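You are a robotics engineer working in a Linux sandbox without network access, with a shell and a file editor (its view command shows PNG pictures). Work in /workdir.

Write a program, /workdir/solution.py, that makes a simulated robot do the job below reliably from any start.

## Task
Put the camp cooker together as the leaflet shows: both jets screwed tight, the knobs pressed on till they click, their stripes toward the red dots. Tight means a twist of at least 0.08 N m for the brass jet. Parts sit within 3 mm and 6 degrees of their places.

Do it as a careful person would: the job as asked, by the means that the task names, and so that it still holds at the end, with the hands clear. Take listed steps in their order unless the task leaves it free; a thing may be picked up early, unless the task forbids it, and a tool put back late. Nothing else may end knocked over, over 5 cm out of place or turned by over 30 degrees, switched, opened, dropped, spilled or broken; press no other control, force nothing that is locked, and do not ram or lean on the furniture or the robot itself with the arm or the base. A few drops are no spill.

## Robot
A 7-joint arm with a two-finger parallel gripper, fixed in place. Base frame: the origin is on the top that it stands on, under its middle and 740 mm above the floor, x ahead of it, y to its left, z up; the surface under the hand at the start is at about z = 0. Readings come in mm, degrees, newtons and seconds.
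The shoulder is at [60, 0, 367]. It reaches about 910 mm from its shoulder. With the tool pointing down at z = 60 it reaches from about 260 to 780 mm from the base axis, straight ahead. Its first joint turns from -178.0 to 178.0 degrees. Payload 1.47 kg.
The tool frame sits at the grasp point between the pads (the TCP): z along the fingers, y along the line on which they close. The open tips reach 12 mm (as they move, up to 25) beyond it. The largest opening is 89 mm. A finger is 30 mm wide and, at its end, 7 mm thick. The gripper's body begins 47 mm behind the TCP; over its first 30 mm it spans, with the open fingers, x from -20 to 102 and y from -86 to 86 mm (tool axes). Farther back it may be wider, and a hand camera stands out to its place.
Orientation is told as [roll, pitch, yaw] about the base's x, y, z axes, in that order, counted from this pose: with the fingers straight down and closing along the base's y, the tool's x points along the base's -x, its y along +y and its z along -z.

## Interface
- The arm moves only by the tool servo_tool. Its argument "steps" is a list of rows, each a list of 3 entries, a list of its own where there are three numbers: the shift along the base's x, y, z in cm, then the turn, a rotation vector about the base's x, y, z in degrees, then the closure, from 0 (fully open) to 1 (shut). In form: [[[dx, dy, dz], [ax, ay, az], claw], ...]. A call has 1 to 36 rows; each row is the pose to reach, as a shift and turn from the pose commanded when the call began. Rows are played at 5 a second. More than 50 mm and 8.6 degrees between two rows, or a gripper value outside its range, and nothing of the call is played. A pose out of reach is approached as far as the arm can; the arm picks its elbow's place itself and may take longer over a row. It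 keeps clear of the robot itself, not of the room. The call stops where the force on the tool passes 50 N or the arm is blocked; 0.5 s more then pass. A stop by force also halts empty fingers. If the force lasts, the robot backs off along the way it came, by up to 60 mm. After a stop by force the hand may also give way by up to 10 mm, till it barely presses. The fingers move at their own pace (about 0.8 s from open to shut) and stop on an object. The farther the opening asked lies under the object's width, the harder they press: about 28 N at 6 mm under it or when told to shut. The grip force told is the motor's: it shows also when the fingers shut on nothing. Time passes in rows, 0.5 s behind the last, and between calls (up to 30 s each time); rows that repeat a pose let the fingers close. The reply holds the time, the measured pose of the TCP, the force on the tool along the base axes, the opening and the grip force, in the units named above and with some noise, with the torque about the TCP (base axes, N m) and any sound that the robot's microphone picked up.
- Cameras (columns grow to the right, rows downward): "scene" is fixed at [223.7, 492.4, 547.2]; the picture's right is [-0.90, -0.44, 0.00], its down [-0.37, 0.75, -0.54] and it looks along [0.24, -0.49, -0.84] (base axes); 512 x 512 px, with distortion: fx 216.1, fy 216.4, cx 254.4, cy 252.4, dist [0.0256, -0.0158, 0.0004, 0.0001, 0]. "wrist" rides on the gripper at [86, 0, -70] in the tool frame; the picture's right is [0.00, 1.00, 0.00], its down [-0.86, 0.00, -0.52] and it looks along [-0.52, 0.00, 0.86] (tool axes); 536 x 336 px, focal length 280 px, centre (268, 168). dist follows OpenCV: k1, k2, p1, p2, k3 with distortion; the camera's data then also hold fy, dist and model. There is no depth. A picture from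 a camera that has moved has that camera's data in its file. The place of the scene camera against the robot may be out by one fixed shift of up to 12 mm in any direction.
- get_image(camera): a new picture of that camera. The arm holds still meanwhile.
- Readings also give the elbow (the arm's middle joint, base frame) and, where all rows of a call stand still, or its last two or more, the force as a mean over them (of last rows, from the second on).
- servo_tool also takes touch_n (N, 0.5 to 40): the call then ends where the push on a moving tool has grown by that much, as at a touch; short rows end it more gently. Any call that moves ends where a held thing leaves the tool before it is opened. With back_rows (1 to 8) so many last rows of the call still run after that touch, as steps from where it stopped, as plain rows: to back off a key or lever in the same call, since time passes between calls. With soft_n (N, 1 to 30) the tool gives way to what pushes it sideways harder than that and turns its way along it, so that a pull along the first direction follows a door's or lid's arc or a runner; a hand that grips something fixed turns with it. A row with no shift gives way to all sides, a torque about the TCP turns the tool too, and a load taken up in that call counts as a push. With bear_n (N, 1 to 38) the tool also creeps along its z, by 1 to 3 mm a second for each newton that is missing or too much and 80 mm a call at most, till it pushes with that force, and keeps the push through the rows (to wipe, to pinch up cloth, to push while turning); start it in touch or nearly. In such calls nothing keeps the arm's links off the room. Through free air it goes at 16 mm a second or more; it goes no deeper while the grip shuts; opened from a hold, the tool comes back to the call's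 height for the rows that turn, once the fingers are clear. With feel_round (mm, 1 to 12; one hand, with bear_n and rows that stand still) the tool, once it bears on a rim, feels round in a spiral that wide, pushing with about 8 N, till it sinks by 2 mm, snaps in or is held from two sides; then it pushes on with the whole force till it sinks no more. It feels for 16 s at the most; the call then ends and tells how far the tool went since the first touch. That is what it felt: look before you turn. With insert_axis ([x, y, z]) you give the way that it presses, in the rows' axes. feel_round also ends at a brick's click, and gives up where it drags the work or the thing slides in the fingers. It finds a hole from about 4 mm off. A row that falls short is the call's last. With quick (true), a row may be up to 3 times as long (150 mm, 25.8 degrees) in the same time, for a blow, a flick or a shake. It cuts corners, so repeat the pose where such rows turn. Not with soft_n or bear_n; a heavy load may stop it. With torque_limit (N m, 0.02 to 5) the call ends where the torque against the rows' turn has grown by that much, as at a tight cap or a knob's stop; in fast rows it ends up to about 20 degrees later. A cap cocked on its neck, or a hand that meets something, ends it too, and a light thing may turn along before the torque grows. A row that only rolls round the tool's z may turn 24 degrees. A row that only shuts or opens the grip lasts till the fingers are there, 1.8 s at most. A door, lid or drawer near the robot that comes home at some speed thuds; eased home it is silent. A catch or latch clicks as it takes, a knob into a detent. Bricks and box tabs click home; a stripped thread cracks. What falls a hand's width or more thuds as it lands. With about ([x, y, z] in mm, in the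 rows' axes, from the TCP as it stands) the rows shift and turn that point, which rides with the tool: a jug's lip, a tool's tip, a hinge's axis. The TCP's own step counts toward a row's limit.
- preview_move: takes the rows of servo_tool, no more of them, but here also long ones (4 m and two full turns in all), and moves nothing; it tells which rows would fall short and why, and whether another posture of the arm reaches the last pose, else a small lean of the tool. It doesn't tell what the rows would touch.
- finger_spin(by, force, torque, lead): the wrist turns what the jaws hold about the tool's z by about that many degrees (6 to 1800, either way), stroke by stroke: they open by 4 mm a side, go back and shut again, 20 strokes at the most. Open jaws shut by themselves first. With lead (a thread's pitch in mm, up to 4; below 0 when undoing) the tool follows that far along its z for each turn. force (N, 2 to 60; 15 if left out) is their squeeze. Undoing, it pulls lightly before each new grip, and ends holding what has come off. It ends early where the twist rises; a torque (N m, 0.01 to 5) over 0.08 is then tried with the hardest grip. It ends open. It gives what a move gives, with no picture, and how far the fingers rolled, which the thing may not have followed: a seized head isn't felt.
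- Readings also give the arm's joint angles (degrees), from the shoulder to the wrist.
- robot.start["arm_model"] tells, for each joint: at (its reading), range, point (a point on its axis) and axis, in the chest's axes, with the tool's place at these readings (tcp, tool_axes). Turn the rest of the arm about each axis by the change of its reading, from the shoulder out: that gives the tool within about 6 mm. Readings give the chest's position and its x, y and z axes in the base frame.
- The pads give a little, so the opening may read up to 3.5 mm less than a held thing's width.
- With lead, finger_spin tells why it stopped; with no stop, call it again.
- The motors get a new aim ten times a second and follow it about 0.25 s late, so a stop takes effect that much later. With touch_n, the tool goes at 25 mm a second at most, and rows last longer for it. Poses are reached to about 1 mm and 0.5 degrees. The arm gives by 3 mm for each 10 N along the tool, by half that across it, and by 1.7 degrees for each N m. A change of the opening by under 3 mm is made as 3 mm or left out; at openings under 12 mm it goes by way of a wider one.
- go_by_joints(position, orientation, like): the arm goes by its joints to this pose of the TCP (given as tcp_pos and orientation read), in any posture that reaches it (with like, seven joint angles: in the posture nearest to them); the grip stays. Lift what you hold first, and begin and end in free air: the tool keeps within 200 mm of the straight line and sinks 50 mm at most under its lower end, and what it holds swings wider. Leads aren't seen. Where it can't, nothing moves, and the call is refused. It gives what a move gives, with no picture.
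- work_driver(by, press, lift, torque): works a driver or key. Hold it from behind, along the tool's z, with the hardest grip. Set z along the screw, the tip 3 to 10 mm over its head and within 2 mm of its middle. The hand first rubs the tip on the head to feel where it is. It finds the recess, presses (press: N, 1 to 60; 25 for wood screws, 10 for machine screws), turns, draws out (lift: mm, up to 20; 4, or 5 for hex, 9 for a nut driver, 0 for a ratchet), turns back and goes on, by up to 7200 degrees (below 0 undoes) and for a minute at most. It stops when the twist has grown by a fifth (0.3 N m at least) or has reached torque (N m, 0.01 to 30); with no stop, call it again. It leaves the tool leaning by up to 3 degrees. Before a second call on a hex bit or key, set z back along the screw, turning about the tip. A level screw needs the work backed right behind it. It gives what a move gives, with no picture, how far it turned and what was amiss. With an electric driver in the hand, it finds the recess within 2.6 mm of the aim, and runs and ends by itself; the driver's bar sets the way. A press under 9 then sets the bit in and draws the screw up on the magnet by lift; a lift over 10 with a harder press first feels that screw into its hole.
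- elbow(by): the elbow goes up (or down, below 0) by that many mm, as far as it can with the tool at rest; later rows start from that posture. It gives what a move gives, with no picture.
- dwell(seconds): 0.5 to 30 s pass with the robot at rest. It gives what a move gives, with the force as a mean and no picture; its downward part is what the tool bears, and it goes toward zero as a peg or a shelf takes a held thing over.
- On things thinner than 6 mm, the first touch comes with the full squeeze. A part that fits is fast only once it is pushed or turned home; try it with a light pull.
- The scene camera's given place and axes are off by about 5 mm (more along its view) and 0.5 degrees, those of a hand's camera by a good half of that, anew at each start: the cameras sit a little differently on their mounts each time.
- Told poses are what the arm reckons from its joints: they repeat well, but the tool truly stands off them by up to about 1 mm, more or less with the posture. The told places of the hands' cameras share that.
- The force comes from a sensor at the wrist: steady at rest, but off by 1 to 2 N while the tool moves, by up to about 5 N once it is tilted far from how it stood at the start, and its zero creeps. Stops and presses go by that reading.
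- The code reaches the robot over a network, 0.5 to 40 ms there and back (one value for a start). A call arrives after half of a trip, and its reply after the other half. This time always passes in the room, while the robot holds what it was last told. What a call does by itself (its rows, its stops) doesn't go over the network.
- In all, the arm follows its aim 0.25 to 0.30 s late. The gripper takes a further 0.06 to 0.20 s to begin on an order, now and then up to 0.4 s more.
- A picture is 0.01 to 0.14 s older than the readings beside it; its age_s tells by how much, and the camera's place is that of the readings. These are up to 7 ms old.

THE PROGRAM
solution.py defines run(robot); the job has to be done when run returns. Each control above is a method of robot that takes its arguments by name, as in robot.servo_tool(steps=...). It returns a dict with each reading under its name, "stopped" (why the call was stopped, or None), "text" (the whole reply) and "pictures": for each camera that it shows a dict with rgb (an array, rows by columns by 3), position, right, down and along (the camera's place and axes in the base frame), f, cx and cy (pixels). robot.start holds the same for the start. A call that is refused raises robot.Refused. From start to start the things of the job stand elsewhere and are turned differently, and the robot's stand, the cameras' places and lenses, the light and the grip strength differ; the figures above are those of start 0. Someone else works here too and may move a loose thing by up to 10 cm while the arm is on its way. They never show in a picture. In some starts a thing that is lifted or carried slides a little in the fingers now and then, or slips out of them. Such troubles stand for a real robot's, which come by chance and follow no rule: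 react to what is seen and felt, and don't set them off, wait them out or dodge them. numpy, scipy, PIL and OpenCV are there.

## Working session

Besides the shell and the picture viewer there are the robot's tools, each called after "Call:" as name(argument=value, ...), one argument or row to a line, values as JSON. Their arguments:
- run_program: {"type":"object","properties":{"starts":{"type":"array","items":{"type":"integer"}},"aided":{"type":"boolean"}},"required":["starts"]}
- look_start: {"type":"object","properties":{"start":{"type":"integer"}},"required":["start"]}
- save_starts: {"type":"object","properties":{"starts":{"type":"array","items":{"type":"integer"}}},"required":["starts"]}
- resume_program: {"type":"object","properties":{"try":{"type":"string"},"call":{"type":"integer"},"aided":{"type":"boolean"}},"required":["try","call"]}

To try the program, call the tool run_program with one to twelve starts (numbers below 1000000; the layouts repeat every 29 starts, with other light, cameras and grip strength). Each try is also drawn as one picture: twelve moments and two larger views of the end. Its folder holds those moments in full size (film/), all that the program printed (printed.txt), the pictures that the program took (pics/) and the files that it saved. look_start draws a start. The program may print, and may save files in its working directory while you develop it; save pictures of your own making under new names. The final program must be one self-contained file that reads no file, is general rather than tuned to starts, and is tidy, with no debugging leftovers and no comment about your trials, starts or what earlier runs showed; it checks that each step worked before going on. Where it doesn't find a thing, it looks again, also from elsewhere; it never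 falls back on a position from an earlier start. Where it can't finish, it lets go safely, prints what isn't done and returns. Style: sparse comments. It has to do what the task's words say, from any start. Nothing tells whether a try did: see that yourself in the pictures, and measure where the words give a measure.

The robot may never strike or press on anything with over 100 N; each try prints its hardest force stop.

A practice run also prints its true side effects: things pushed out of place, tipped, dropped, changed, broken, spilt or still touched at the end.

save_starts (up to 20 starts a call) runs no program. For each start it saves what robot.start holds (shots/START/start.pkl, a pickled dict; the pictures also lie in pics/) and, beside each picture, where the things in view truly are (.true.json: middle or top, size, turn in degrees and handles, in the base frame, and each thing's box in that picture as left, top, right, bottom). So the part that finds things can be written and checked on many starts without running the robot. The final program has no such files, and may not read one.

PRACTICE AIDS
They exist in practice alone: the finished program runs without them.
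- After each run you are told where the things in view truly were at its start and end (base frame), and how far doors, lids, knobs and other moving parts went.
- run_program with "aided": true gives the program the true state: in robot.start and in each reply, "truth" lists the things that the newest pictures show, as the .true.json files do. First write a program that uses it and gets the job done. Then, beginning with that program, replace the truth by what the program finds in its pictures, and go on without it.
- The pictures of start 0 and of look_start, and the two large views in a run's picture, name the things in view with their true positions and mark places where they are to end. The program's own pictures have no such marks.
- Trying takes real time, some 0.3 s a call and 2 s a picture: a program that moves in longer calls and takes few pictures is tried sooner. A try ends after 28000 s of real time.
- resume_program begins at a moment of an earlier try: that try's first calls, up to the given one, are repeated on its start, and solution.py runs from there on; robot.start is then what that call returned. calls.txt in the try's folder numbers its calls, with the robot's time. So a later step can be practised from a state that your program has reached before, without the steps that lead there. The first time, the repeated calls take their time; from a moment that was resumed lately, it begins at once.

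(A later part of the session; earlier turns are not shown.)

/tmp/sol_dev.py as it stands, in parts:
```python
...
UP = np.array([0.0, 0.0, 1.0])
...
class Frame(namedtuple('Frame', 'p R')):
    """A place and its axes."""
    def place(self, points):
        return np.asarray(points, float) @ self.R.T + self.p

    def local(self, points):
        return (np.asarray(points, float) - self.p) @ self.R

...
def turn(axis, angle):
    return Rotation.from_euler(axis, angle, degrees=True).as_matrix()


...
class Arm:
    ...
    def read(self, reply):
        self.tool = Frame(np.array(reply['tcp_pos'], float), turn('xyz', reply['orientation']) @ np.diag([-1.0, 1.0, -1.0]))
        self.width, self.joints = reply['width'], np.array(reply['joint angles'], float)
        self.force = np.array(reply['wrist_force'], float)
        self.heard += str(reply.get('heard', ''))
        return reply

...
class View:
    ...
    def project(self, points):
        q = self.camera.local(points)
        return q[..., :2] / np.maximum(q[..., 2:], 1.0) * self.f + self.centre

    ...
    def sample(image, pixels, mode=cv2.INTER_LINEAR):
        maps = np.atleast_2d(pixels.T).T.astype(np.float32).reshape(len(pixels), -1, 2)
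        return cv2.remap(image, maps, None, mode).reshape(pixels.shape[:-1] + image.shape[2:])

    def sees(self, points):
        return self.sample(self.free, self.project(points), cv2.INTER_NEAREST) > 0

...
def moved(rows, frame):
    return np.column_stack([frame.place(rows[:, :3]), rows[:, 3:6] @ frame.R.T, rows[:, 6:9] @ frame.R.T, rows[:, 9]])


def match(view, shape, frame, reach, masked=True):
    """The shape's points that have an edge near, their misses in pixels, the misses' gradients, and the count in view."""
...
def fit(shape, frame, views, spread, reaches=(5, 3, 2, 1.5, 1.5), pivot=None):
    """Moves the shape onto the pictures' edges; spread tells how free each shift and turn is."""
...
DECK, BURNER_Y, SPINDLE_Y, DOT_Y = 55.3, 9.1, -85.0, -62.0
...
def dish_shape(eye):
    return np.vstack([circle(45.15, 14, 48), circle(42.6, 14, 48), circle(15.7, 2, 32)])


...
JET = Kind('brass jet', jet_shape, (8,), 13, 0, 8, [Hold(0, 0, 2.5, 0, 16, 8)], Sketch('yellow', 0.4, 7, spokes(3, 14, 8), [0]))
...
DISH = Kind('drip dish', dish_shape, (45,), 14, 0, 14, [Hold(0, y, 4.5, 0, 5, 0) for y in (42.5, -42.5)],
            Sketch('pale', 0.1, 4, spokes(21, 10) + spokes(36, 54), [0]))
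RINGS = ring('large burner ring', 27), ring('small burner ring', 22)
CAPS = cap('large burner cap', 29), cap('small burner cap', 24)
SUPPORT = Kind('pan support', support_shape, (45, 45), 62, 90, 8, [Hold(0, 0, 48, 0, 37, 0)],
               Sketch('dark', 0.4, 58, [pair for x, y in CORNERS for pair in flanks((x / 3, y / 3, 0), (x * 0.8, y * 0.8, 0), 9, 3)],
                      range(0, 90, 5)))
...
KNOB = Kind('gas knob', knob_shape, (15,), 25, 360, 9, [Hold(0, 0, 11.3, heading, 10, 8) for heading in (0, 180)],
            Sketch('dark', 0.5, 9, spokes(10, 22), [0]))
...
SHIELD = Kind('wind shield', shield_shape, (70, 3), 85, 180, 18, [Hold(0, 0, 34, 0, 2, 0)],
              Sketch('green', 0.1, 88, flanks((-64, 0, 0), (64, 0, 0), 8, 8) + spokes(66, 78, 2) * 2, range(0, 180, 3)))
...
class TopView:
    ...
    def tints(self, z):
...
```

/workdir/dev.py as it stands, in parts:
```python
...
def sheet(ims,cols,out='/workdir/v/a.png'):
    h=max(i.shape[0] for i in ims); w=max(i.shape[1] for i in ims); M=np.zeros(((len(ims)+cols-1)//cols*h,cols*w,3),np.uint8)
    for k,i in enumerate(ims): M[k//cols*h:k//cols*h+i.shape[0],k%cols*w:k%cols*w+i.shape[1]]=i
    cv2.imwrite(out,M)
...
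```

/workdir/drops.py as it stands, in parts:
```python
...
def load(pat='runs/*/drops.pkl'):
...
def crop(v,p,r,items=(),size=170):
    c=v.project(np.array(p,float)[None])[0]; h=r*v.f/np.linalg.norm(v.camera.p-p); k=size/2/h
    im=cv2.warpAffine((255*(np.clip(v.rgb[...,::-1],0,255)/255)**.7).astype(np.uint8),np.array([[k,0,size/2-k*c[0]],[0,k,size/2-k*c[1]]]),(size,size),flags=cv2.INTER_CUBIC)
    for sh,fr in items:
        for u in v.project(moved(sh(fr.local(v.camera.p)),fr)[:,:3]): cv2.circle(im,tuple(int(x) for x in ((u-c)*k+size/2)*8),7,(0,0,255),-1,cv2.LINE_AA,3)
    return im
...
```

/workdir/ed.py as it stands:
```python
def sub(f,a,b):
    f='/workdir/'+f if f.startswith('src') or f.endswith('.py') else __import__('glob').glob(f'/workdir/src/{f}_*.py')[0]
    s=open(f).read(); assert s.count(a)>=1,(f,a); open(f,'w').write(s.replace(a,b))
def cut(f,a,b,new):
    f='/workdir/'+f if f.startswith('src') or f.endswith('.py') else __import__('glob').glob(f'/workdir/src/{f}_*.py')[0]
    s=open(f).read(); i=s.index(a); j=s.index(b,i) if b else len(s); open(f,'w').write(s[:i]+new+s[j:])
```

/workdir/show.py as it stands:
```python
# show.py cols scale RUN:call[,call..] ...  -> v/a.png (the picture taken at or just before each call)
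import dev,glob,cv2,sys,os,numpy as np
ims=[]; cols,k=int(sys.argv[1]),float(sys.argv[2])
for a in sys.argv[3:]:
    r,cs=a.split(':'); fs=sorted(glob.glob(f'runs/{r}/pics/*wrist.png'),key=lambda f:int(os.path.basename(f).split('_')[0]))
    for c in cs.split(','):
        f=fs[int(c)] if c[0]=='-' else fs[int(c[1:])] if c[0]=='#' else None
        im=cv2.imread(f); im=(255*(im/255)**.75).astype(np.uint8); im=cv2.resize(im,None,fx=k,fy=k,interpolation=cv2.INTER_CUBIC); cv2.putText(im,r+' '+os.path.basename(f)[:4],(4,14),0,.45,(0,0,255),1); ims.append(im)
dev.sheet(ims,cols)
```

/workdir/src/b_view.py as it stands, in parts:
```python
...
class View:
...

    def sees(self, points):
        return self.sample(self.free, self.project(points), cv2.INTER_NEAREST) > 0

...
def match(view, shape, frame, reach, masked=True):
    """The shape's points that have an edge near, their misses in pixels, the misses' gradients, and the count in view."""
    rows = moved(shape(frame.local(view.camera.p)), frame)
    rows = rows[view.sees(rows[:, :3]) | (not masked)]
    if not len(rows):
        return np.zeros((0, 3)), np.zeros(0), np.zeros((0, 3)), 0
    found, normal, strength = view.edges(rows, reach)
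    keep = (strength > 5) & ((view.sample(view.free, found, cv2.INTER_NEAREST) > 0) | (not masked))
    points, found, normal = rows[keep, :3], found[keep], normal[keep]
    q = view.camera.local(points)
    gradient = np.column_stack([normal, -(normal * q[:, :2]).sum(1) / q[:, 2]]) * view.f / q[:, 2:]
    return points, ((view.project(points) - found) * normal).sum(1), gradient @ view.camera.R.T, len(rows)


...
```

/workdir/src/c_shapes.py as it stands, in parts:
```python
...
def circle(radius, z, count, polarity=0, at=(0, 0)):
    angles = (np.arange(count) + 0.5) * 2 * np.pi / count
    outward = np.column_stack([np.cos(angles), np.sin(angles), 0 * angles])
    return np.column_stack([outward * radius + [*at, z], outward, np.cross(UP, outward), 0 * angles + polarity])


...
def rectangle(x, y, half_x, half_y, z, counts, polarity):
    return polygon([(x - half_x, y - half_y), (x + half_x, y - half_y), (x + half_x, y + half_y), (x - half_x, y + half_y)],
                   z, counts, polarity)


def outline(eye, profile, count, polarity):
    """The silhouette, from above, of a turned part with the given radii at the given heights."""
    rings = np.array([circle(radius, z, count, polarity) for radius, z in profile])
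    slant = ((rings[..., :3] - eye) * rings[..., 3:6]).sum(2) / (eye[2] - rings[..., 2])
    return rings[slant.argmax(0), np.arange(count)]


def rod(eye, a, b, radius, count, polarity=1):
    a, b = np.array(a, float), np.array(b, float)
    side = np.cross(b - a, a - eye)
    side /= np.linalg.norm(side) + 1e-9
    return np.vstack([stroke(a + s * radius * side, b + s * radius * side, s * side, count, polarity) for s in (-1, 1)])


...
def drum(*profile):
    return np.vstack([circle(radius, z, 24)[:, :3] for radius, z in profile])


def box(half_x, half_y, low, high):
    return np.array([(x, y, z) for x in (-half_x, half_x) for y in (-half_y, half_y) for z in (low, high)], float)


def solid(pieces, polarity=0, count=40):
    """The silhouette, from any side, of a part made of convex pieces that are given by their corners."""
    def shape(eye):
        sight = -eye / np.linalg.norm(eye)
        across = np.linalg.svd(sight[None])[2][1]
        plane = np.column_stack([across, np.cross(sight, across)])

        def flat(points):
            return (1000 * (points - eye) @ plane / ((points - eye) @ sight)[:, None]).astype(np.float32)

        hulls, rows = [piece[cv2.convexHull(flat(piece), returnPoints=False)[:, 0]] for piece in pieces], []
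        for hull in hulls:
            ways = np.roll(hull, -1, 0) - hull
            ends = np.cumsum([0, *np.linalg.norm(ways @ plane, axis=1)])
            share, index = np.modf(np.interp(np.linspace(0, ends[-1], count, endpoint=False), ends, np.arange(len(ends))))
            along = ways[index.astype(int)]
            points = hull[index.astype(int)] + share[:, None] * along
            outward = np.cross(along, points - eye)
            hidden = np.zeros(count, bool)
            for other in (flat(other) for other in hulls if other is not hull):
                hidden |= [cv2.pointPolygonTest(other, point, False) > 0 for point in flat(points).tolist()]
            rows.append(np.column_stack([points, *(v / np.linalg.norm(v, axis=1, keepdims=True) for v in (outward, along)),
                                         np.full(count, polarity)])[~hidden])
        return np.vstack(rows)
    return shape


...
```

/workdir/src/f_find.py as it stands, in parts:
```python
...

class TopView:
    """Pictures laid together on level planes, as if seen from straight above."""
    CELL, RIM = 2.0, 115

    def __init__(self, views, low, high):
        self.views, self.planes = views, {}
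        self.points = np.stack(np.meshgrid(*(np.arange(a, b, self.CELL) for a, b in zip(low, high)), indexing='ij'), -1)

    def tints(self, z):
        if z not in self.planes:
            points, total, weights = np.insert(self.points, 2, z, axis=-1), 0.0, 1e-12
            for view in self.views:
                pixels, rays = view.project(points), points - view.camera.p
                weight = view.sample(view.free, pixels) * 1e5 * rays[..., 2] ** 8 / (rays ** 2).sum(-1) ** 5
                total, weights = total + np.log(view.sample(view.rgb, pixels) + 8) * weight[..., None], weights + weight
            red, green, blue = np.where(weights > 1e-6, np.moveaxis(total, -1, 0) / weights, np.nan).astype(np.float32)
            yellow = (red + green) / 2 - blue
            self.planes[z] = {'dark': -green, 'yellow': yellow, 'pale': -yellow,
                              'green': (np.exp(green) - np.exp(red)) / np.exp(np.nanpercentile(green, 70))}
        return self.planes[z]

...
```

```bash
cd /workdir
cat drill0.py; ./py <<'E'
import drops
for i,d in enumerate(drops.load()):
    t=d['truth']; print(i,d['run'],d['kind'].name,d['at'].p.round(),t and (t['centre'],t['tilt'],t['yaw'],t['size']))
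E
ls runs/036_start0/pics | tail -5; ls runs | tail -12
```

```text
# drill: every part is dropped somewhere on its way, pictured, and then put right with the truth if it stands upright
import json as _js, random as _rd
_D = []
def _drop_travel(job, goal, rng):
    points = np.vstack([hand_points(job.arm.width), job.load.held.place(job.load.kind.points)])
    way = route(job.arm.pose, eased(goal), points, job.blocks(), 22, 12, 40)
    k = rng.randrange(2, len(way) + 1)
    job.arm.glide(way[:max(k - 3, 1)], 22)
    rows = [r for a, b in zip([job.arm.pose] + way[max(k - 3, 1):k + 2], way[max(k - 3, 1):k + 2]) for r in straight(a, b, 22)] or [job.arm.pose]
    rows = rows[:8]
    arm = job.arm; w = arm.width
    steps = [[((tool_at(q).p - arm.aim.p) / 10).tolist(), Rotation.from_matrix(tool_at(q).R @ arm.aim.R.T).as_rotvec(degrees=True).tolist(),
              1.0 if i < len(rows) - 3 else 1 - (w + 12) / 89] for i, q in enumerate(rows)]
    arm.read(arm.robot.servo_tool(steps=steps)); arm.aim = arm.tool; arm.claw = 1 - (w + 12) / 89
    return k / len(way)
0 034_start10 brass jet [331. -99.  97.] ([331.0, -99.0, 80.0], 0, 122.0, [16.0, 16.0, 13.0])
1 034_start10 small burner ring [332. -99. 103.] ([335.0, -105.0, 78.0], 22, -26.0, [44.0, 43.0, 34.0])
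2 034_start10 small burner cap [ 290. -284.   40.] ([256.0, -323.0, 8.0], 0, -83.0, [48.0, 48.0, 15.0])
3 034_start10 pan support [ 211. -301.   40.] ([151.0, -352.0, 31.0], 0, 118.0, [90.0, 90.0, 62.0])
4 034_start10 gas knob [ 410. -187.   85.] ([479.0, -266.0, 11.0], 125, 70.0, [30.0, 30.0, 25.0])
5 034_start5 brass jet [294. -43.  97.] ([315.0, -79.0, 63.0], 87, 35.0, [16.0, 16.0, 13.0])
6 034_start5 drip dish [350. 281. 103.] ([353.0, 296.0, 97.0], 18, 24.0, [89.0, 89.0, 14.0])
7 034_start5 small burner ring [295. -44.  90.] ([295.0, -42.0, 72.0], 0, 22.0, [44.0, 43.0, 34.0])
8 034_start5 small burner cap [295. -44. 112.] ([346.0, -48.0, 63.0], 180, 45.0, [48.0, 48.0, 15.0])
9 034_start5 pan support [ 447. -153.   85.] ([452.0, -159.0, 32.0], 1, -30.0, [90.0, 90.0, 62.0])
10 034_start5 gas knob [200. -52.  94.] ([219.0, -62.0, 68.0], 0, -92.0, [30.0, 30.0, 25.0])
11 034_start8 brass jet [ 262. -116.   85.] ([250.0, -136.0, 7.0], 0, -10.0, [16.0, 16.0, 13.0])
12 034_start8 small burner ring [460. -61.  48.] ([479.0, -133.0, 28.0], 85, 122.0, [44.0, 43.0, 34.0])
13 034_start8 pan support [309.   4.  89.] ([343.0, -17.0, 86.0], 0, 89.0, [90.0, 90.0, 62.0])
14 034_start8 gas knob [251. -40.  85.] ([400.0, -140.0, 11.0], 125, -3.0, [30.0, 30.0, 25.0])
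15 034_start9 brass jet [ 269. -144.   65.] ([270.0, -143.0, 7.0], 0, -91.0, [16.0, 16.0, 13.0])
16 034_start9 drip dish [ 385. -164.   67.] ([383.0, -174.0, 7.0], 0, -90.0, [89.0, 89.0, 14.0])
17 034_start9 small burner ring [325.   6.  89.] ([341.0, 9.0, 72.0], 0, -32.0, [44.0, 43.0, 34.0])
18 034_start9 small burner cap [ 446. -312.   40.] ([436.0, -373.0, 8.0], 0, -156.0, [48.0, 48.0, 15.0])
19 034_start9 pan support [415. 287. 103.] ([443.0, 175.0, 31.0], 180, 6.0, [90.0, 90.0, 62.0])
20 034_start9 gas knob [ 265. -114.   85.] ([231.0, -109.0, 13.0], 180, 81.0, [30.0, 30.0, 25.0])
058_wrist.png
063_wrist.json
063_wrist.png
069_wrist.json
069_wrist.png
034_start9
035_start5
035_start8
036_start0
036_start5
036_start8
037_start3
037_start4
037_start5
038_start3
039_start3
040_start3
```

```bash
cd /workdir && ./py <<'E'
import drops,dev,cv2
D=drops.load(); ims=[]
for i in (5,11,8,20,4):
    d=D[i]; t=d['truth']
    for v in d['views']: ims.append(drops.crop(v,t['centre'],max(d['kind'].half)*1.3+6,size=150))
dev.sheet(ims,8)
E
```

```text
(no output)
```

View /workdir/v/a.png

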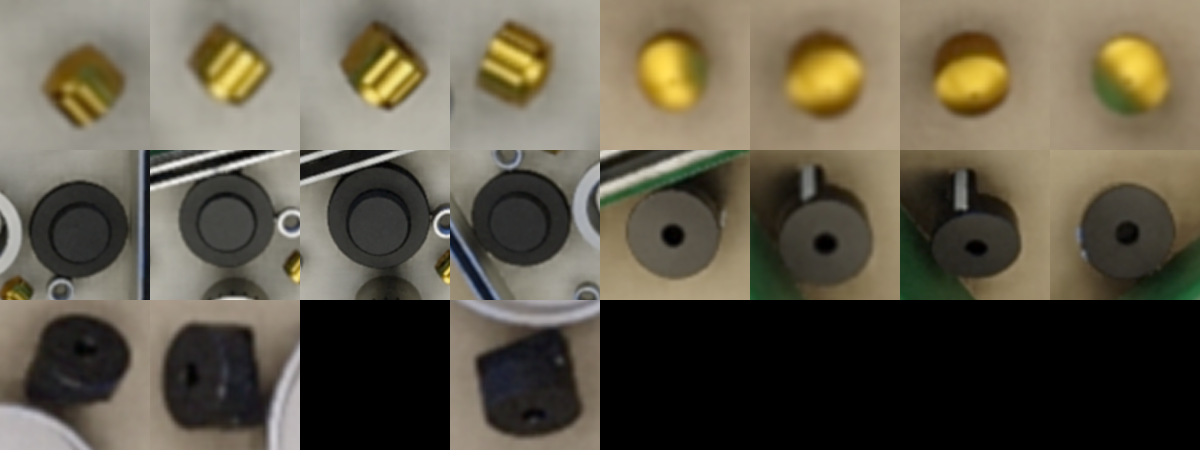

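```bash
cd /workdir && ls runs/039_start3/pics runs/040_start3/pics | tr '\n' ' '; cat runs/039_start3/printed.txt | cut -c1-220 | head; cat runs/040_start3/printed.txt | cut -c1-250; ./py <<'E'
import os
os.system('python3 show.py 4 0.6 039_start3:#1,#2,#3,#4 040_start3:-4,-3,-2,-1')
E
```

```text
runs/039_start3/pics: 607_wrist.json 607_wrist.png 609_wrist.json 609_wrist.png 611_wrist.json 611_wrist.png 615_wrist.json 615_wrist.png 619_wrist.json 619_wrist.png 623_wrist.json 623_wrist.png 627_wrist.json 627_wrist.png 629_wrist.json 629_wrist.png 631_wrist.json 631_wrist.png 637_wrist.json 637_wrist.png 641_wrist.json 641_wrist.png 645_wrist.json 645_wrist.png 647_wrist.json 647_wrist.png 649_wrist.json 649_wrist.png 654_wrist.json 654_wrist.png 658_wrist.json 658_wrist.png 662_wrist.json 662_wrist.png 664_wrist.json 664_wrist.png 666_wrist.json 666_wrist.png  runs/040_start3/pics: 610_wrist.json 610_wrist.png 613_wrist.json 613_wrist.png 617_wrist.json 617_wrist.png 619_wrist.json 619_wrist.png 625_wrist.json 625_wrist.png 627_wrist.json 627_wrist.png 630_wrist.json 630_wrist.png 632_wrist.json 632_wrist.png 634_wrist.json 634_wrist.png 636_wrist.json 636_wrist.png 640_wrist.json 640_wrist.png 645_wrist.json 645_wrist.png 649_wrist.json 649_wrist.png 653_wrist.json 653_wrist.png seen tcp [215.7 420.2 150.3] w 88.3 F [-0.5 -0.2  0. ] [([254.0, 440.0, 2.0], -88.0, 89)]
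[ 0.  0. -1.]
touch 0 tcp [214.9 439.1  28.7] w 17.6 F [-0.4 -0.3  0.6] [([254.0, 440.0, 2.0], -88.0, 89)]
shut tcp [214.7 439.8  29.5] w 0.0 F [-0.7 -0.4  4.5] [([255.0, 440.0, 2.0], -88.0, 89)]
up 8 tcp [214.5 438.4  34.6] w 0.0 F [-0.4  0.   0.2] [([255.0, 440.0, 2.0], -88.0, 89)]
up 25 tcp [215.1 439.2  53.2] w 0.0 F [-0.4 -0.3  0.1] [([255.0, 440.0, 2.0], -88.0, 89)]
seen tcp [214.6 420.2 149.8] w 18.1 F [-0.3 -0.2  0.3] [([255.0, 440.0, 2.0], -88.0, 89)]
[ 0.3  0.  -1. ]
touch 15 tcp [209.3 438.2  27.8] w 18.1 F [-0.4  0.   0.4] [([255.0, 440.0, 2.0], -88.0, 89)]
shut tcp [209.1 439.   28.9] w 0.0 F [-1.  -0.3  4.6] [([256.0, 441.0, 2.0], -88.0, 89)]
touch False
swept tcp [256.9 439.8  15. ] w 88.3 F [-0.5 -0.5  0.2] [ 62.1  38.8   3.1 123.4 -12.7  17.3 -15.4] [([256.0, 440.0, 2.0], -88.0, 89)]
down tcp [254.9 440.5  11.9] w 88.8 F [-0.4 -0.6  1. ] [ 59.3  39.5   5.6 122.7 -11.3  18.1 -17.5] [([256.0, 440.0, 2.0], -88.0, 89)]
shut tcp [254.8 440.4  13.8] w 84.8 F [-0.6  0.3  2.5] [ 59.3  39.2   5.6 122.7 -11.3  18.5 -17.5] [([256.0, 440.0, 2.0], -88.0, 89)]
up tcp [254.8 439.9  22.5] w 84.8 F [-0.3 -0.3 -1. ] [ 58.9  37.7   6.1 123.4 -11.1  19.3 -17.7] [([255.0, 440.0, 11.0], -88.0, 89)]
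[ 0.1  0.8 -0.5] Pose(p=array([317.2, -30.2,  53.8]), heading=np.float64(-6.8296528291397465), lean=0, roll=58)
there tcp [ 308.3 -109.9  100.1] w 84.8 F [-0.3  0.1 -0.9] [-21.2  -2.3  -2.8 168.6  -0.6  14.  -16.6] [([308.0, -110.0, 89.0], 173.0, 89)]
rolled tcp [315.1 -49.9  79.4] w 84.8 F [-0.2 -0.7 -0.7] [-34.5  28.5  -8.9 142.8  52.4  66.7 -84.6] [([316.0, -40.0, 73.0], 173.0, 31)]
touch True
at wall tcp [316.8 -37.4  53.7] w 84.8 F [-0.3 -1.2 -0.5] [-34.1  33.3  -6.8 142.   56.   63.7 -87.6] [([317.0, -28.0, 48.0], 173.0, 31)]
open tcp [316.8 -37.4  53.5] w 88.8 F [-0.5 -0.8 -0.5] [-34.1  33.4  -6.8 142.   56.1  63.7 -87.6] [([317.0, -27.0, 45.0], 173.0, 35)]
back tcp [314.2 -58.1  67.3] w 88.8 F [-0.4 -0.3  0. ] [-35.4  31.5  -9.  140.8  52.2  66.5 -85.8] [([318.0, -23.0, 40.0], 175.0, 23)]
over tcp [314.2 -58.3 177.1] w 88.8 F [-0.3 -0.1 -0.3] [-24.3 -26.5  13.8 169.3  10.1  36.9 -13.4] [([367.0, -4.0, 97.0], 173.0, 5)]
[466 #0 1087s] STOP FORCE  2, the hardest at 61 N servo_tool  [412.3, 491.3, 200.0] [41.9, 34.3, 15.3, 92.0, -10.3, 55.2, -30.3] [
END 1156.7 todo ['wind shield', 'wind shield', 'wind shield']
```

View /workdir/v/a.png

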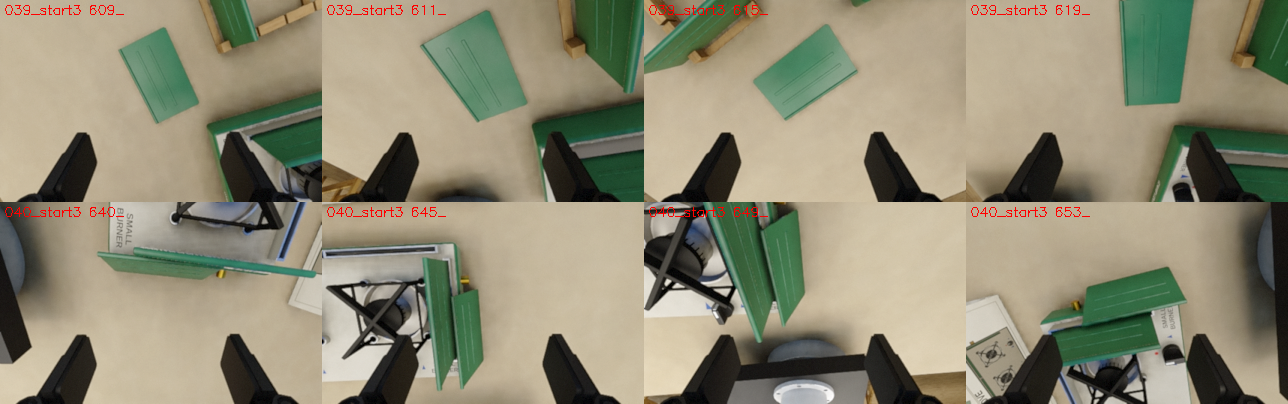

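```bash
cd /workdir && ./py <<'E'
from ed import *
sub('c','''def solid(pieces, polarity=0, count=40):
    """The silhouette, from any side, of a part made of convex pieces that are given by their corners."""
    def shape(eye):
        sight = -eye / np.linalg.norm(eye)
''','''def solid(pieces, count=32):
    """The silhouette, from any side, of a part made of convex pieces that are given by their corners."""
    def shape(eye):
        sight = -eye / np.linalg.norm(eye)
''')
sub('c','''                                         np.full(count, polarity)])[~hidden])''','''                                         np.zeros(count)])[~hidden])''')
sub('f','''class TopView:''','''def tints(logs):
    red, green, blue = np.moveaxis(logs.astype(np.float32), -1, 0)
    yellow = (red + green) / 2 - blue
    return {'dark': -green, 'yellow': yellow, 'pale': -yellow,
            'green': (np.exp(green) - np.exp(red)) / np.exp(np.nanpercentile(green, 70))}


class TopView:''')
cut('f','''            red, green, blue = np.where(weights''','''        return self.planes[z]''','''            self.planes[z] = tints(np.where(weights[..., None] > 1e-6, total / weights[..., None], np.nan))
''')
open('src/f_stray.py','w').write('''

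# ---------------------------------------------------------------- finding a part that fell

def no_marks(eye):
    return np.zeros((0, 10))


def underside(radius, polarity):
    return lambda eye: circle(radius, 0, 16, polarity) if eye[2] < -0.3 * np.linalg.norm(eye) else no_marks(eye)


def ring_marks(eye):
    return circle(16.2, 34 * (eye[2] > 0), 24) if abs(eye[2]) > 0.3 * np.linalg.norm(eye) else no_marks(eye)


def knob_marks(eye):
    return rectangle(7.5, 0, 6.05, 2.05, 25, [7, 2], -1) if eye[2] > 0.3 * np.linalg.norm(eye) else underside(3.3, 1)(eye)


class Body:
    """A part in any position: its convex pieces, the marks within its outline, and the tilts and spins that it may lie at."""

    def __init__(self, pieces, marks, tilts, spins=(0,), outline=None):
        self.corners, self.marks, self.outline = np.vstack(pieces), marks, outline or solid(pieces)
        self.middle, self.size = self.corners[:, 2].max() / 2 * UP, np.ptp(self.corners, axis=0).max()
        self.lies = [(tilt, spin) for tilt in tilts for spin in spins]

    def shape(self, eye):
        return np.vstack([self.outline(eye), self.marks(eye)])

    def turns(self, step):
        level = np.arange(0, 360, step) if len(self.lies) > len({tilt for tilt, _ in self.lies}) else [0]
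        return [turn('ZYZ', [yaw, tilt, spin]) for tilt, spin in self.lies
                for yaw in (np.arange(0, 360, step) if tilt % 180 else level)]

    def resting(self, R):
        """The part's frame when its middle is over the origin and its lowest corner is level with it."""
        return Frame(-R @ self.middle * [1, 1, 0] - (self.corners @ R[2]).min() * UP, R)


BODIES = {
    JET: Body([drum((7.8, 0), (7.8, 10.7), (6.4, 11.9), (3, 13))], underside(2.7, 1), (0, 45, 90, 180)),
    DISH: Body([drum((40, 0), (45.1, 14))], lambda eye: dish_shape(eye)[48:], (0, 15, 30)),
    SUPPORT: Body([box(44, 44, 0, 62)], no_marks, (0, 12), range(0, 90, 15), support_shape),
    KNOB: Body([drum((14.7, 0), (14.7, 10.4)), box(14.3, 3.7, 10.4, 25)], knob_marks, (0, 45, 90, 125, 180), (0, 90)),
    SHIELD: Body([np.vstack([box(70, 1, 0, 85), box(70, 3, 81, 83)])], lambda eye: rod(eye, (-70, 0, 82), (70, 0, 82), 3, 16, 0),
                 (12, 30, 50, 70, 88), (90,)),
    **{kind: Body([drum((19.5, 0), (19.5, 19)), drum((kind.half[0], 19), (kind.half[0], 34))], ring_marks, (0, 25, 80, 180))
       for kind in RINGS},
    **{kind: Body([drum((15.5, 0), (15.5, 7)), drum((kind.half[0], 7), (kind.half[0], 13), (12, 15))], underside(15.5, 0),
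                  (0, 25, 160, 180)) for kind in CAPS}}


def contrast(kind, frame, views, shifts, reach):
    """How well the part's outline parts its tint from the ground, for each shift of the frame."""
    total, count = np.zeros(len(shifts)), np.zeros(len(shifts))
    for view, layers in views:
        near = np.flatnonzero(view.sees(frame.p + shifts))
        if len(near):
            camera = view.camera.p - shifts[near].mean(0)
            rows = moved(BODIES[kind].outline(frame.local(camera)), frame)
            inner, outer = (view.sample(layers, view.project(shifts[near, None] + rows[:, :3] + d * rows[:, 3:6]))
                            for d in (-min(reach, 1 if kind is SUPPORT else 9), reach))
            seen, step = inner[..., 0] * outer[..., 0], inner - outer
            merit = np.clip(step[..., 1] / kind.sketch.contrast, -1, 1)
            if kind.sketch.tint == 'pale':
                merit = np.maximum(merit, np.minimum(np.abs(step[..., 2]) / 0.2, 1) * inner[..., 3] * 0.7)
            total[near] += (merit * seen).mean(1)
            count[near] += seen.mean(1)
    return total / np.maximum(count, 1.5)


def layered(kind, view):
    tint = tints(np.log(view.rgb + 8))
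    grey = (np.abs(tint['yellow'] - np.percentile(tint['yellow'], 15)) < 0.12) & (tint['dark'] < -4.2)
    return view, np.dstack([view.free, tint[kind.sketch.tint], tint['dark'], grey]).astype(np.float32)


def grid(reach, step, heights):
    span = np.arange(-(reach // step), reach // step + 1) * step
    return np.array([(x, y, z) for x in span for y in span for z in heights], float)


def likely_places(kind, views, places, count):
    """The places, well apart, at which the part is most likely to rest."""
    body, layers, found = BODIES[kind], [layered(kind, view) for view in views], []
    merit = np.max([contrast(kind, body.resting(R), layers, places, body.size / 10 + 1.5)
                    for R in body.turns(max(2000 / body.size, 20))], axis=0)
    for _ in range(count):
        found.append((merit.max(), places[merit.argmax()]))
        merit[np.linalg.norm(places - found[-1][1], axis=1) < body.size / 2 + 8] = -1
    return found


def lie_of(kind, views, place):
    """How a part that rests near the place lies, as (merit, frame)."""
    body, layers, tries = BODIES[kind], [layered(kind, view) for view in views], []
    step = 1.2 + body.size / 50
    shifts = place + grid(5 * step, step, np.arange(-8 * (place[2] > 0), 9 + 16 * (place[2] > 0), 4))
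    for R in body.turns(min(1100 / body.size, 24)):
        merit = contrast(kind, body.resting(R), layers, shifts, step + 0.5)
        tries.append((merit.max(), Frame(body.resting(R).p + shifts[merit.argmax()], R)))
    tries.sort(key=lambda t: -t[0])
    starts = []
    for _, frame in tries:
        if len(starts) < 14 and all(np.abs(frame.R - other.R)[:, 2 * (kind is not KNOB):].max() > 0.35 for other in starts):
            starts.append(frame)
    results = []
    for frame in starts:
        pivot = Frame(frame.place(body.middle), frame.R)
        frame, share = fit(body.shape, frame, views, (3, 3, 3, 10, 10, 15 * bool(kind.symmetry)), (5, 4, 3, 2, 2, 1.5), pivot)
        marks = sum((np.abs(m[1]) < 0.9).sum() - 0.4 * m[3] for m in (match(v, body.marks, frame, 1.5) for v in views))
        results.append((share + contrast(kind, frame, layers, np.zeros((1, 3)), 2)[0] + np.clip(marks / 150, -0.15, 0.15), frame))
    return max(results, key=lambda r: r[0])
''')
E
cat > t_stray.py <<'E'
import drops,dev,cv2,time,sys,numpy as np,pickle
from drops import *
from multiprocessing import Pool
D=load()
def one(i):
    d=D[i]; k=d['kind']; t=d['truth']; t0=time.process_time(); body=BODIES[k]
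    pl=d['at'].p*[1,1,0]+grid(210,3+body.size/16,[0]); on=np.all(np.abs(d['case'].local(pl)[:,:2])<[172,105],axis=1); pl[on,2]=DECK+2
    for o in d['loose']+d['done']:
        if o.kind.sketch.tint==k.sketch.tint: pl=pl[np.linalg.norm((pl-o.frame.p)[:,:2],axis=1)>(min(o.kind.half)*.6 if o.frame.p[2]<20 or o.kind is k or o.kind in CAPS else 0)]
    C=likely_places(k,d['views'],pl,3); t1=time.process_time()
    R=[lie_of(k,d['views'],p) for m,p in C]
    m,f=max(R,key=lambda r:r[0])
    s='%2d %-17s wide %s dist %s | %s | err %s tilt %.0f/%d  %.0f+%.0fs'%(i,k.name,np.array([c[0] for c in C]),np.array([np.linalg.norm(c[1][:2]-t['centre'][:2]) for c in C]).round(),np.array([r[0] for r in R]),(f.place(body.middle)-t['centre']).round(),f.tilt,t['tilt'],t1-t0,time.process_time()-t1)
    return s,(f.p,f.R)
ids=[int(a) for a in sys.argv[1:]] or range(len(D))
cv2.setNumThreads(0)
with Pool(8) as P: out=P.map(one,ids,1)
ims=[]
for i,(s,f) in zip(ids,out):
    print(s); d=D[i]; f=Frame(*f)
    for v in d['views'][1:3]: ims.append(crop(v,d['truth']['centre'],max(d['kind'].half)*1.3+10,[(BODIES[d['kind']].shape,f)],size=130)); cv2.putText(ims[-1],str(i),(3,13),0,.5,(0,0,255))
dev.sheet(ims,10)
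E
nproc; time ./py <<'E'
exec(open('t_stray.py').read())
E
```

```text
2multiprocessing.pool.RemoteTraceback: 
"""
Traceback (most recent call last):
  File "<string>", line 11, in one
  File "/tmp/sol_dev.py", line 837, in lie_of
    marks = sum((np.abs(m[1]) < 0.9).sum() - 0.4 * m[3] for m in (match(v, body.marks, frame, 1.5) for v in views))
  File "/tmp/sol_dev.py", line 837, in <genexpr>
    marks = sum((np.abs(m[1]) < 0.9).sum() - 0.4 * m[3] for m in (match(v, body.marks, frame, 1.5) for v in views))
                                                                 ^^^^^^^^^^^^^^^^^^^^^^^^^^^^^^^^^^^^^^^^^^^^^^^^^
  File "/tmp/sol_dev.py", line 837, in <genexpr>
    marks = sum((np.abs(m[1]) < 0.9).sum() - 0.4 * m[3] for m in (match(v, body.marks, frame, 1.5) for v in views))
                                                                  ~~~~~^^^^^^^^^^^^^^^^^^^^^^^^^^^
  File "/tmp/sol_dev.py", line 288, in match
    rows = rows[view.sees(rows[:, :3]) | (not masked)]
                ~~~~~~~~~^^^^^^^^^^^^^
  File "/tmp/sol_dev.py", line 260, in sees
    return self.sample(self.free, self.project(points), cv2.INTER_NEAREST) > 0
           ~~~~~~~~~~~^^^^^^^^^^^^^^^^^^^^^^^^^^^^^^^^^^^^^^^^^^^^^^^^^^^^
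  File "/tmp/sol_dev.py", line 256, in sample
    maps = np.atleast_2d(pixels.T).T.astype(np.float32).reshape(len(pixels), -1, 2)
ValueError: cannot reshape array of size 0 into shape (0,newaxis,2)
"""

The above exception was the direct cause of the following exception:

Traceback (most recent call last):
  File "/workdir/_tmp.py", line 1, in <module>
    exec(open('t_stray.py').read())
    ~~~~^^^^^^^^^^^^^^^^^^^^^^^^^^^
  File "<string>", line 17, in <module>
ValueError: cannot reshape array of size 0 into shape (0,newaxis,2)

real	2m4.031s
user	3m15.811s
sys	0m28.209s
```

```bash
cd /workdir && ./py <<'E'
from ed import *
cut('b','''        maps = np.atleast_2d(pixels.T)''','''    def sees''','''        maps = np.resize(pixels.astype(np.float32), (pixels.size // 8192 + 1, min(pixels.size // 2 + 1, 4096), 2))
        values = cv2.remap(image, maps, None, mode).reshape(-1, *image.shape[2:])
        return values[:pixels.size // 2].reshape(pixels.shape[:-1] + image.shape[2:])

''')
sub('b','''    if not len(rows):
        return np.zeros((0, 3)), np.zeros(0), np.zeros((0, 3)), 0
''','')
sub('t_stray.py','Pool(8)','Pool(2)')
E
time ./py <<'E'
exec(open('t_stray.py').read())
E
```

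```text
 0 brass jet         wide [0.93 0.81 0.32] dist [166.   0. 112.] | [2.   1.98 0.72] | err [ 32. 158.  -4.] tilt 1/0  1+2s
 1 small burner ring wide [0.8  0.78 0.77] dist [208.   3. 151.] | [0.9  1.55 1.18] | err [-1.  0.  0.] tilt 21/22  2+2s
 2 small burner cap  wide [1.   0.65 0.53] dist [  4. 155. 175.] | [2.   0.51 0.58] | err [ 0.  1. -1.] tilt 1/0  1+1s
 3 pan support       wide [0.81 0.25 0.23] dist [ 0. 81. 57.] | [1.67 0.44 0.33] | err [-0.  1. -0.] tilt 0/0  27+27s
 4 gas knob          wide [0.99 0.68 0.62] dist [  6. 316. 221.] | [2.04 1.11 1.3 ] | err [-0.  1.  1.] tilt 124/125  6+5s
 5 brass jet         wide [0.95 0.93 0.5 ] dist [  1. 205.  74.] | [1.82 2.   0.97] | err [-30. 195.  11.] tilt 4/87  1+2s
 6 drip dish         wide [0.73 0.69 0.68] dist [138. 126. 171.] | [0.46 0.5  0.59] | err [-118. -137.  -17.] tilt 19/18  1+2s
 7 small burner ring wide [0.83 0.78 0.71] dist [165.   2. 200.] | [1.   1.33 0.95] | err [ 1. -1. -0.] tilt 2/0  1+2s
 8 small burner cap  wide [0.9  0.74 0.65] dist [  4. 151. 219.] | [1.63 1.   0.86] | err [ 2. -2. -5.] tilt 12/180  1+1s
 9 pan support       wide [0.58 0.28 0.27] dist [  4.  50. 156.] | [1.28 0.32 0.44] | err [ 2. -0.  1.] tilt 2/1  25+46s
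10 gas knob          wide [0.86 0.6  0.59] dist [  7. 166. 180.] | [1.65 1.05 0.84] | err [ 2. -2. -1.] tilt 1/0  6+6s
11 brass jet         wide [1.   0.84 0.55] dist [  1.  43. 105.] | [1.9  1.98 1.03] | err [-49.   3.  -1.] tilt 4/0  1+1s
12 small burner ring wide [0.9  0.77 0.69] dist [ 10.  81. 109.] | [1.62 0.82 0.7 ] | err [-0.  1. -0.] tilt 85/85  1+2s
13 pan support       wide [0.44 0.28 0.27] dist [ 38. 149. 192.] | [0.9  0.4  0.63] | err [-0. 38. -1.] tilt 0/0  27+62s
14 gas knob          wide [1.   0.73 0.71] dist [  4. 202.  69.] | [1.64 1.84 1.05] | err [ 43. 205.   2.] tilt 0/125  6+3s
15 brass jet         wide [1.   0.57 0.47] dist [  1.  87. 158.] | [1.92 1.2  0.92] | err [ 0. -0. -0.] tilt 1/0  1+1s
16 drip dish         wide [1.   0.79 0.78] dist [  7. 147. 209.] | [2.12 0.6  0.65] | err [1. 0. 1.] tilt 1/0  1+2s
17 small burner ring wide [0.8  0.79 0.72] dist [  3. 169. 211.] | [1.73 0.97 0.77] | err [1. 0. 1.] tilt 1/0  1+2s
18 small burner cap  wide [1.   0.74 0.56] dist [  5. 231. 248.] | [1.98 0.89 0.62] | err [ 1. -0.  0.] tilt 1/0  1+1s
19 pan support       wide [0.4  0.34 0.32] dist [  3. 228.  97.] | [0.86 0.24 0.47] | err [0. 1. 7.] tilt 0/180  26+45s
20 gas knob          wide [0.72 0.58 0.52] dist [ 10. 112. 157.] | [1.45 0.68 0.74] | err [ 1.  0. -0.] tilt 175/180  6+4s
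real	3m15.516s
user	5m43.512s
sys	0m25.491s
```

View /workdir/v/a.png

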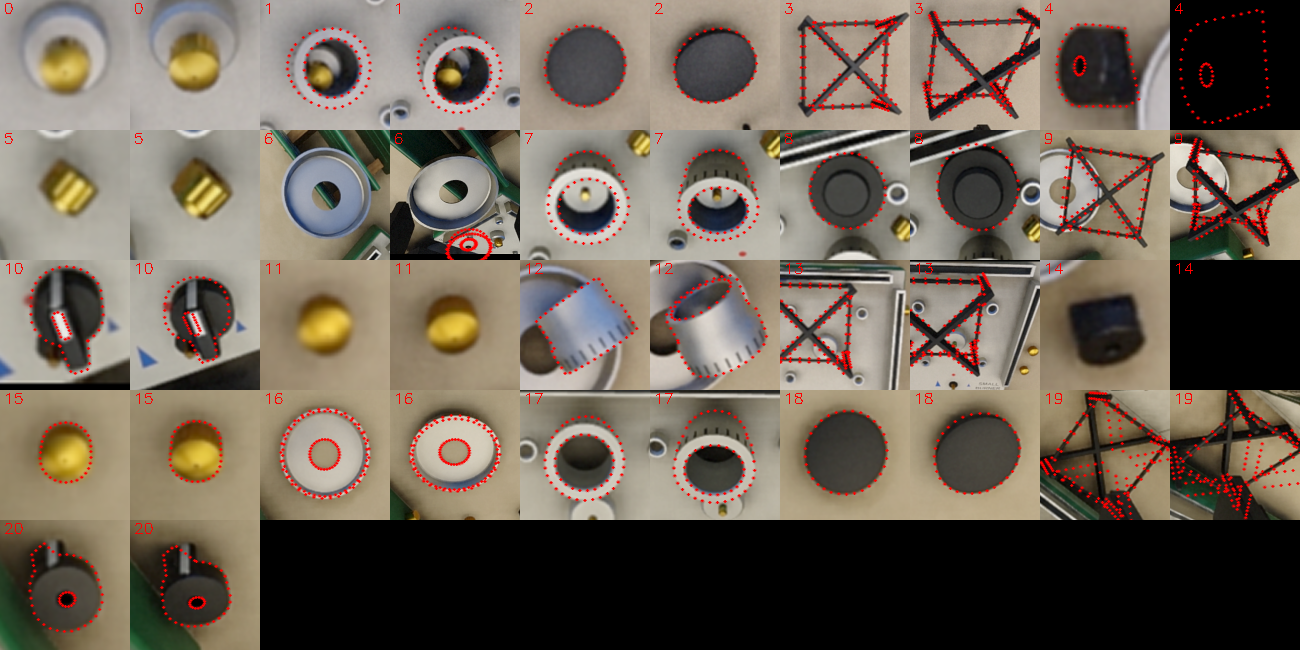

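```bash
cd /workdir && ./py <<'E'
from ed import *
cut('src/f_stray.py','class Body:','def contrast(','''class Body:
    """A part in any position: its convex pieces, the marks within its outline, and the tilts and spins that it may lie at."""

    def __init__(self, kind, pieces, marks, tilts, spins=(0,), outline=None):
        self.corners, self.marks, self.outline = np.vstack(pieces), marks, outline or solid(pieces)
        self.middle, self.size = kind.height / 2 * UP, np.ptp(self.corners, axis=0).max()
        self.kind, self.tilts, self.spins = kind, tilts, spins

    def shape(self, eye):
        return np.vstack([self.outline(eye), self.marks(eye)])

    def lowest(self, frame):
        return frame.place(self.corners)[:, 2].min()

    def lies(self, tilt, step):
        """Frames at the tilt, with the part's middle over the origin and its lowest corner level with it."""
        yaws, spins = (np.arange(0, 360, step), self.spins) if tilt % 180 else (np.arange(0, self.kind.symmetry or 1, step), [0])
        turns = [turn('ZYZ', [yaw, tilt, spin]) for yaw in yaws for spin in spins]
        return [Frame(-R @ self.middle * [1, 1, 0] - (self.corners @ R[2]).min() * UP, R) for R in turns]


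BODIES = {body.kind: body for body in (
    Body(JET, [drum((7.8, 0), (7.8, 10.7), (6.4, 11.9), (3, 13))], underside(2.7, 1), (0, 45, 90, 180)),
    Body(DISH, [drum((40, 0), (45.1, 14))], lambda eye: dish_shape(eye)[48:], (0, 15, 30)),
    *(Body(kind, [drum((19.5, 0), (19.5, 19)), drum((kind.half[0], 19), (kind.half[0], 34))], ring_marks, (0, 25, 80, 180))
      for kind in RINGS),
    *(Body(kind, [drum((15.3, 0), (15.3, 7)), drum((kind.half[0], 7), (kind.half[0], 13), (12, 15))], underside(15.3, 0),
           (0, 25, 160, 180)) for kind in CAPS),
    Body(SUPPORT, [box(44, 44, 0, 62)], no_marks, (0,), outline=support_shape),
    Body(KNOB, [drum((14.7, 0), (14.7, 10.4)), box(14.3, 3.7, 10.4, 25)], knob_marks, (0, 45, 90, 125, 180), (0, 90)),
    Body(SHIELD, [np.vstack([box(70, 1, 0, 85), box(70, 3, 81, 83)])], lambda eye: rod(eye, (-70, 0, 82), (70, 0, 82), 3, 16, 0),
         (15, 40, 65, 88), (90,)))}


''')
cut('src/f_stray.py','def likely_places',None,'''def likely_places(kind, views, places, count):
    """The places, well apart, at which the part is most likely to rest."""
    body, layers, found = BODIES[kind], [layered(kind, view) for view in views], []
    lies = [lie for tilt in body.tilts for lie in body.lies(tilt, 1400 / body.size + 2)]
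    merit = np.max([contrast(kind, lie, layers, places, body.size / 14 + 2) for lie in lies], axis=0)
    for _ in range(count):
        found.append(places[merit.argmax()])
        merit[np.linalg.norm(places - found[-1], axis=1) < body.size / 2 + 8] = -1
    return found


def lie_of(kind, views, place):
    """How a part that rests near the place lies, as (merit, frame)."""
    body, layers, results = BODIES[kind], [layered(kind, view) for view in views], []
    step = 1.2 + body.size / 50
    shifts = place + grid(4 * step, step, np.arange(0, 30 if place[2] else 9, 4))
    for tilt in body.tilts:
        lies = body.lies(tilt, min(1000 / body.size, 24))
        merit = np.array([contrast(kind, lie, layers, shifts, step + 0.5) for lie in lies])
        starts = []
        for i in np.argsort(-merit.max(1)):
            if len(starts) < 4 and all(np.abs(lies[i].R - other.R).max() > 0.7 for other in starts):
                starts.append(lies[i]._replace(p=lies[i].p + shifts[merit[i].argmax()]))
        for frame in starts:
            spread = (3, 3, 3, 10, 10, 15 * bool(kind.symmetry))
            frame, share = fit(body.shape, frame, views, spread, (5, 4, 3, 2, 2, 1.5), frame._replace(p=frame.place(body.middle)))
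            marks = sum((np.abs(m[1]) < 0.9).sum() - 0.4 * m[3] for m in (match(v, body.marks, frame, 1.5) for v in views))
            sunk = max(place[2] - body.lowest(frame) - 2, 0)
            results.append((share + contrast(kind, frame, layers, np.zeros((1, 3)), 2)[0] + np.clip(marks / 150, -0.2, 0.2) - sunk / 12, frame))
    return max(results, key=lambda result: result[0])


def stray_places(kind, point, reach, case, known):
    """Where a part may have come to rest: on the table or the cooker, but not where its like is known to be."""
    places = point * [1, 1, 0] + grid(reach, 3 + BODIES[kind].size / 16, [0])
    places[np.all(np.abs(case.local(places)[:, :2]) < [172, 105], axis=1), 2] = DECK
    places = places[(places[:, 0] > 137) | (np.abs(places[:, 1] - 42) > 170)]
    for other in known:
        if other.kind.sketch.tint == kind.sketch.tint and (other.kind is kind or other.kind in (*CAPS, KNOB)):
            places = places[np.linalg.norm((places - other.frame.p)[:, :2], axis=1) > max(min(other.kind.half), 12)]
    return places


def find_stray(kind, views, places, known):
    """The likeliest frame of a part that is none of the known ones, as (merit, frame)."""
    middle = BODIES[kind].middle
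    found = [lie_of(kind, views, place) for place in likely_places(kind, views, places, 3)]
    found = [(merit, frame) for merit, frame in found
             if all(np.linalg.norm(frame.place(middle) - other.frame.place(middle)) > 13 for other in known if other.kind is kind)]
    return max(found, key=lambda result: result[0], default=(0, None))
''')
cut('t_stray.py','    pl=d[','    return s,','''    known=d['loose']+d['done']
    m,f=find_stray(k,d['views'],stray_places(k,d['at'].p,210,d['case'],known),known)
    s='%2d %-17s %.2f | err %s tilt %.0f/%d low %.1f %.0fs'%(i,k.name,m,(f.place(body.middle)-t['centre']).round(),f.tilt,t['tilt'],body.lowest(f),time.process_time()-t0)
''')
sub('t_stray.py','ids=[int(a) for a in sys.argv[1:]] or range(len(D))','ids=globals().get("ids") or range(len(D))')
E
time ./py <<'E'
ids=[0,1,3,4,5,8,10,11,13,14,20]
exec(open('t_stray.py').read())
E
```

```text
 0 brass jet         1.98 | err [-0.  0. -1.] tilt 1/0 low 72.6 3s
 1 small burner ring 1.62 | err [-1.  0.  0.] tilt 22/22 low 55.3 4s
 3 pan support       1.67 | err [-0.  1. -0.] tilt 0/0 low -0.9 1s
 4 gas knob          2.04 | err [ 0.  1. -0.] tilt 125/125 low -0.7 11s
 5 brass jet         1.82 | err [ 1. -2. -1.] tilt 84/87 low 53.8 2s
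 8 small burner cap  1.54 | err [ 1. -3.  1.] tilt 173/180 low 54.7 3s
10 gas knob          1.69 | err [ 2. -2. -1.] tilt 1/0 low 54.5 9s
11 brass jet         1.90 | err [-0.  1. -0.] tilt 5/0 low -0.4 2s
13 pan support       0.90 | err [-0. 38. -0.] tilt 0/0 low 54.3 2s
14 gas knob          1.57 | err [ 1. -0. -2.] tilt 126/125 low -1.8 9s
20 gas knob          1.41 | err [ 1.  0. -0.] tilt 175/180 low -0.9 9s
real	0m28.967s
user	0m51.239s
sys	0m4.421s
```

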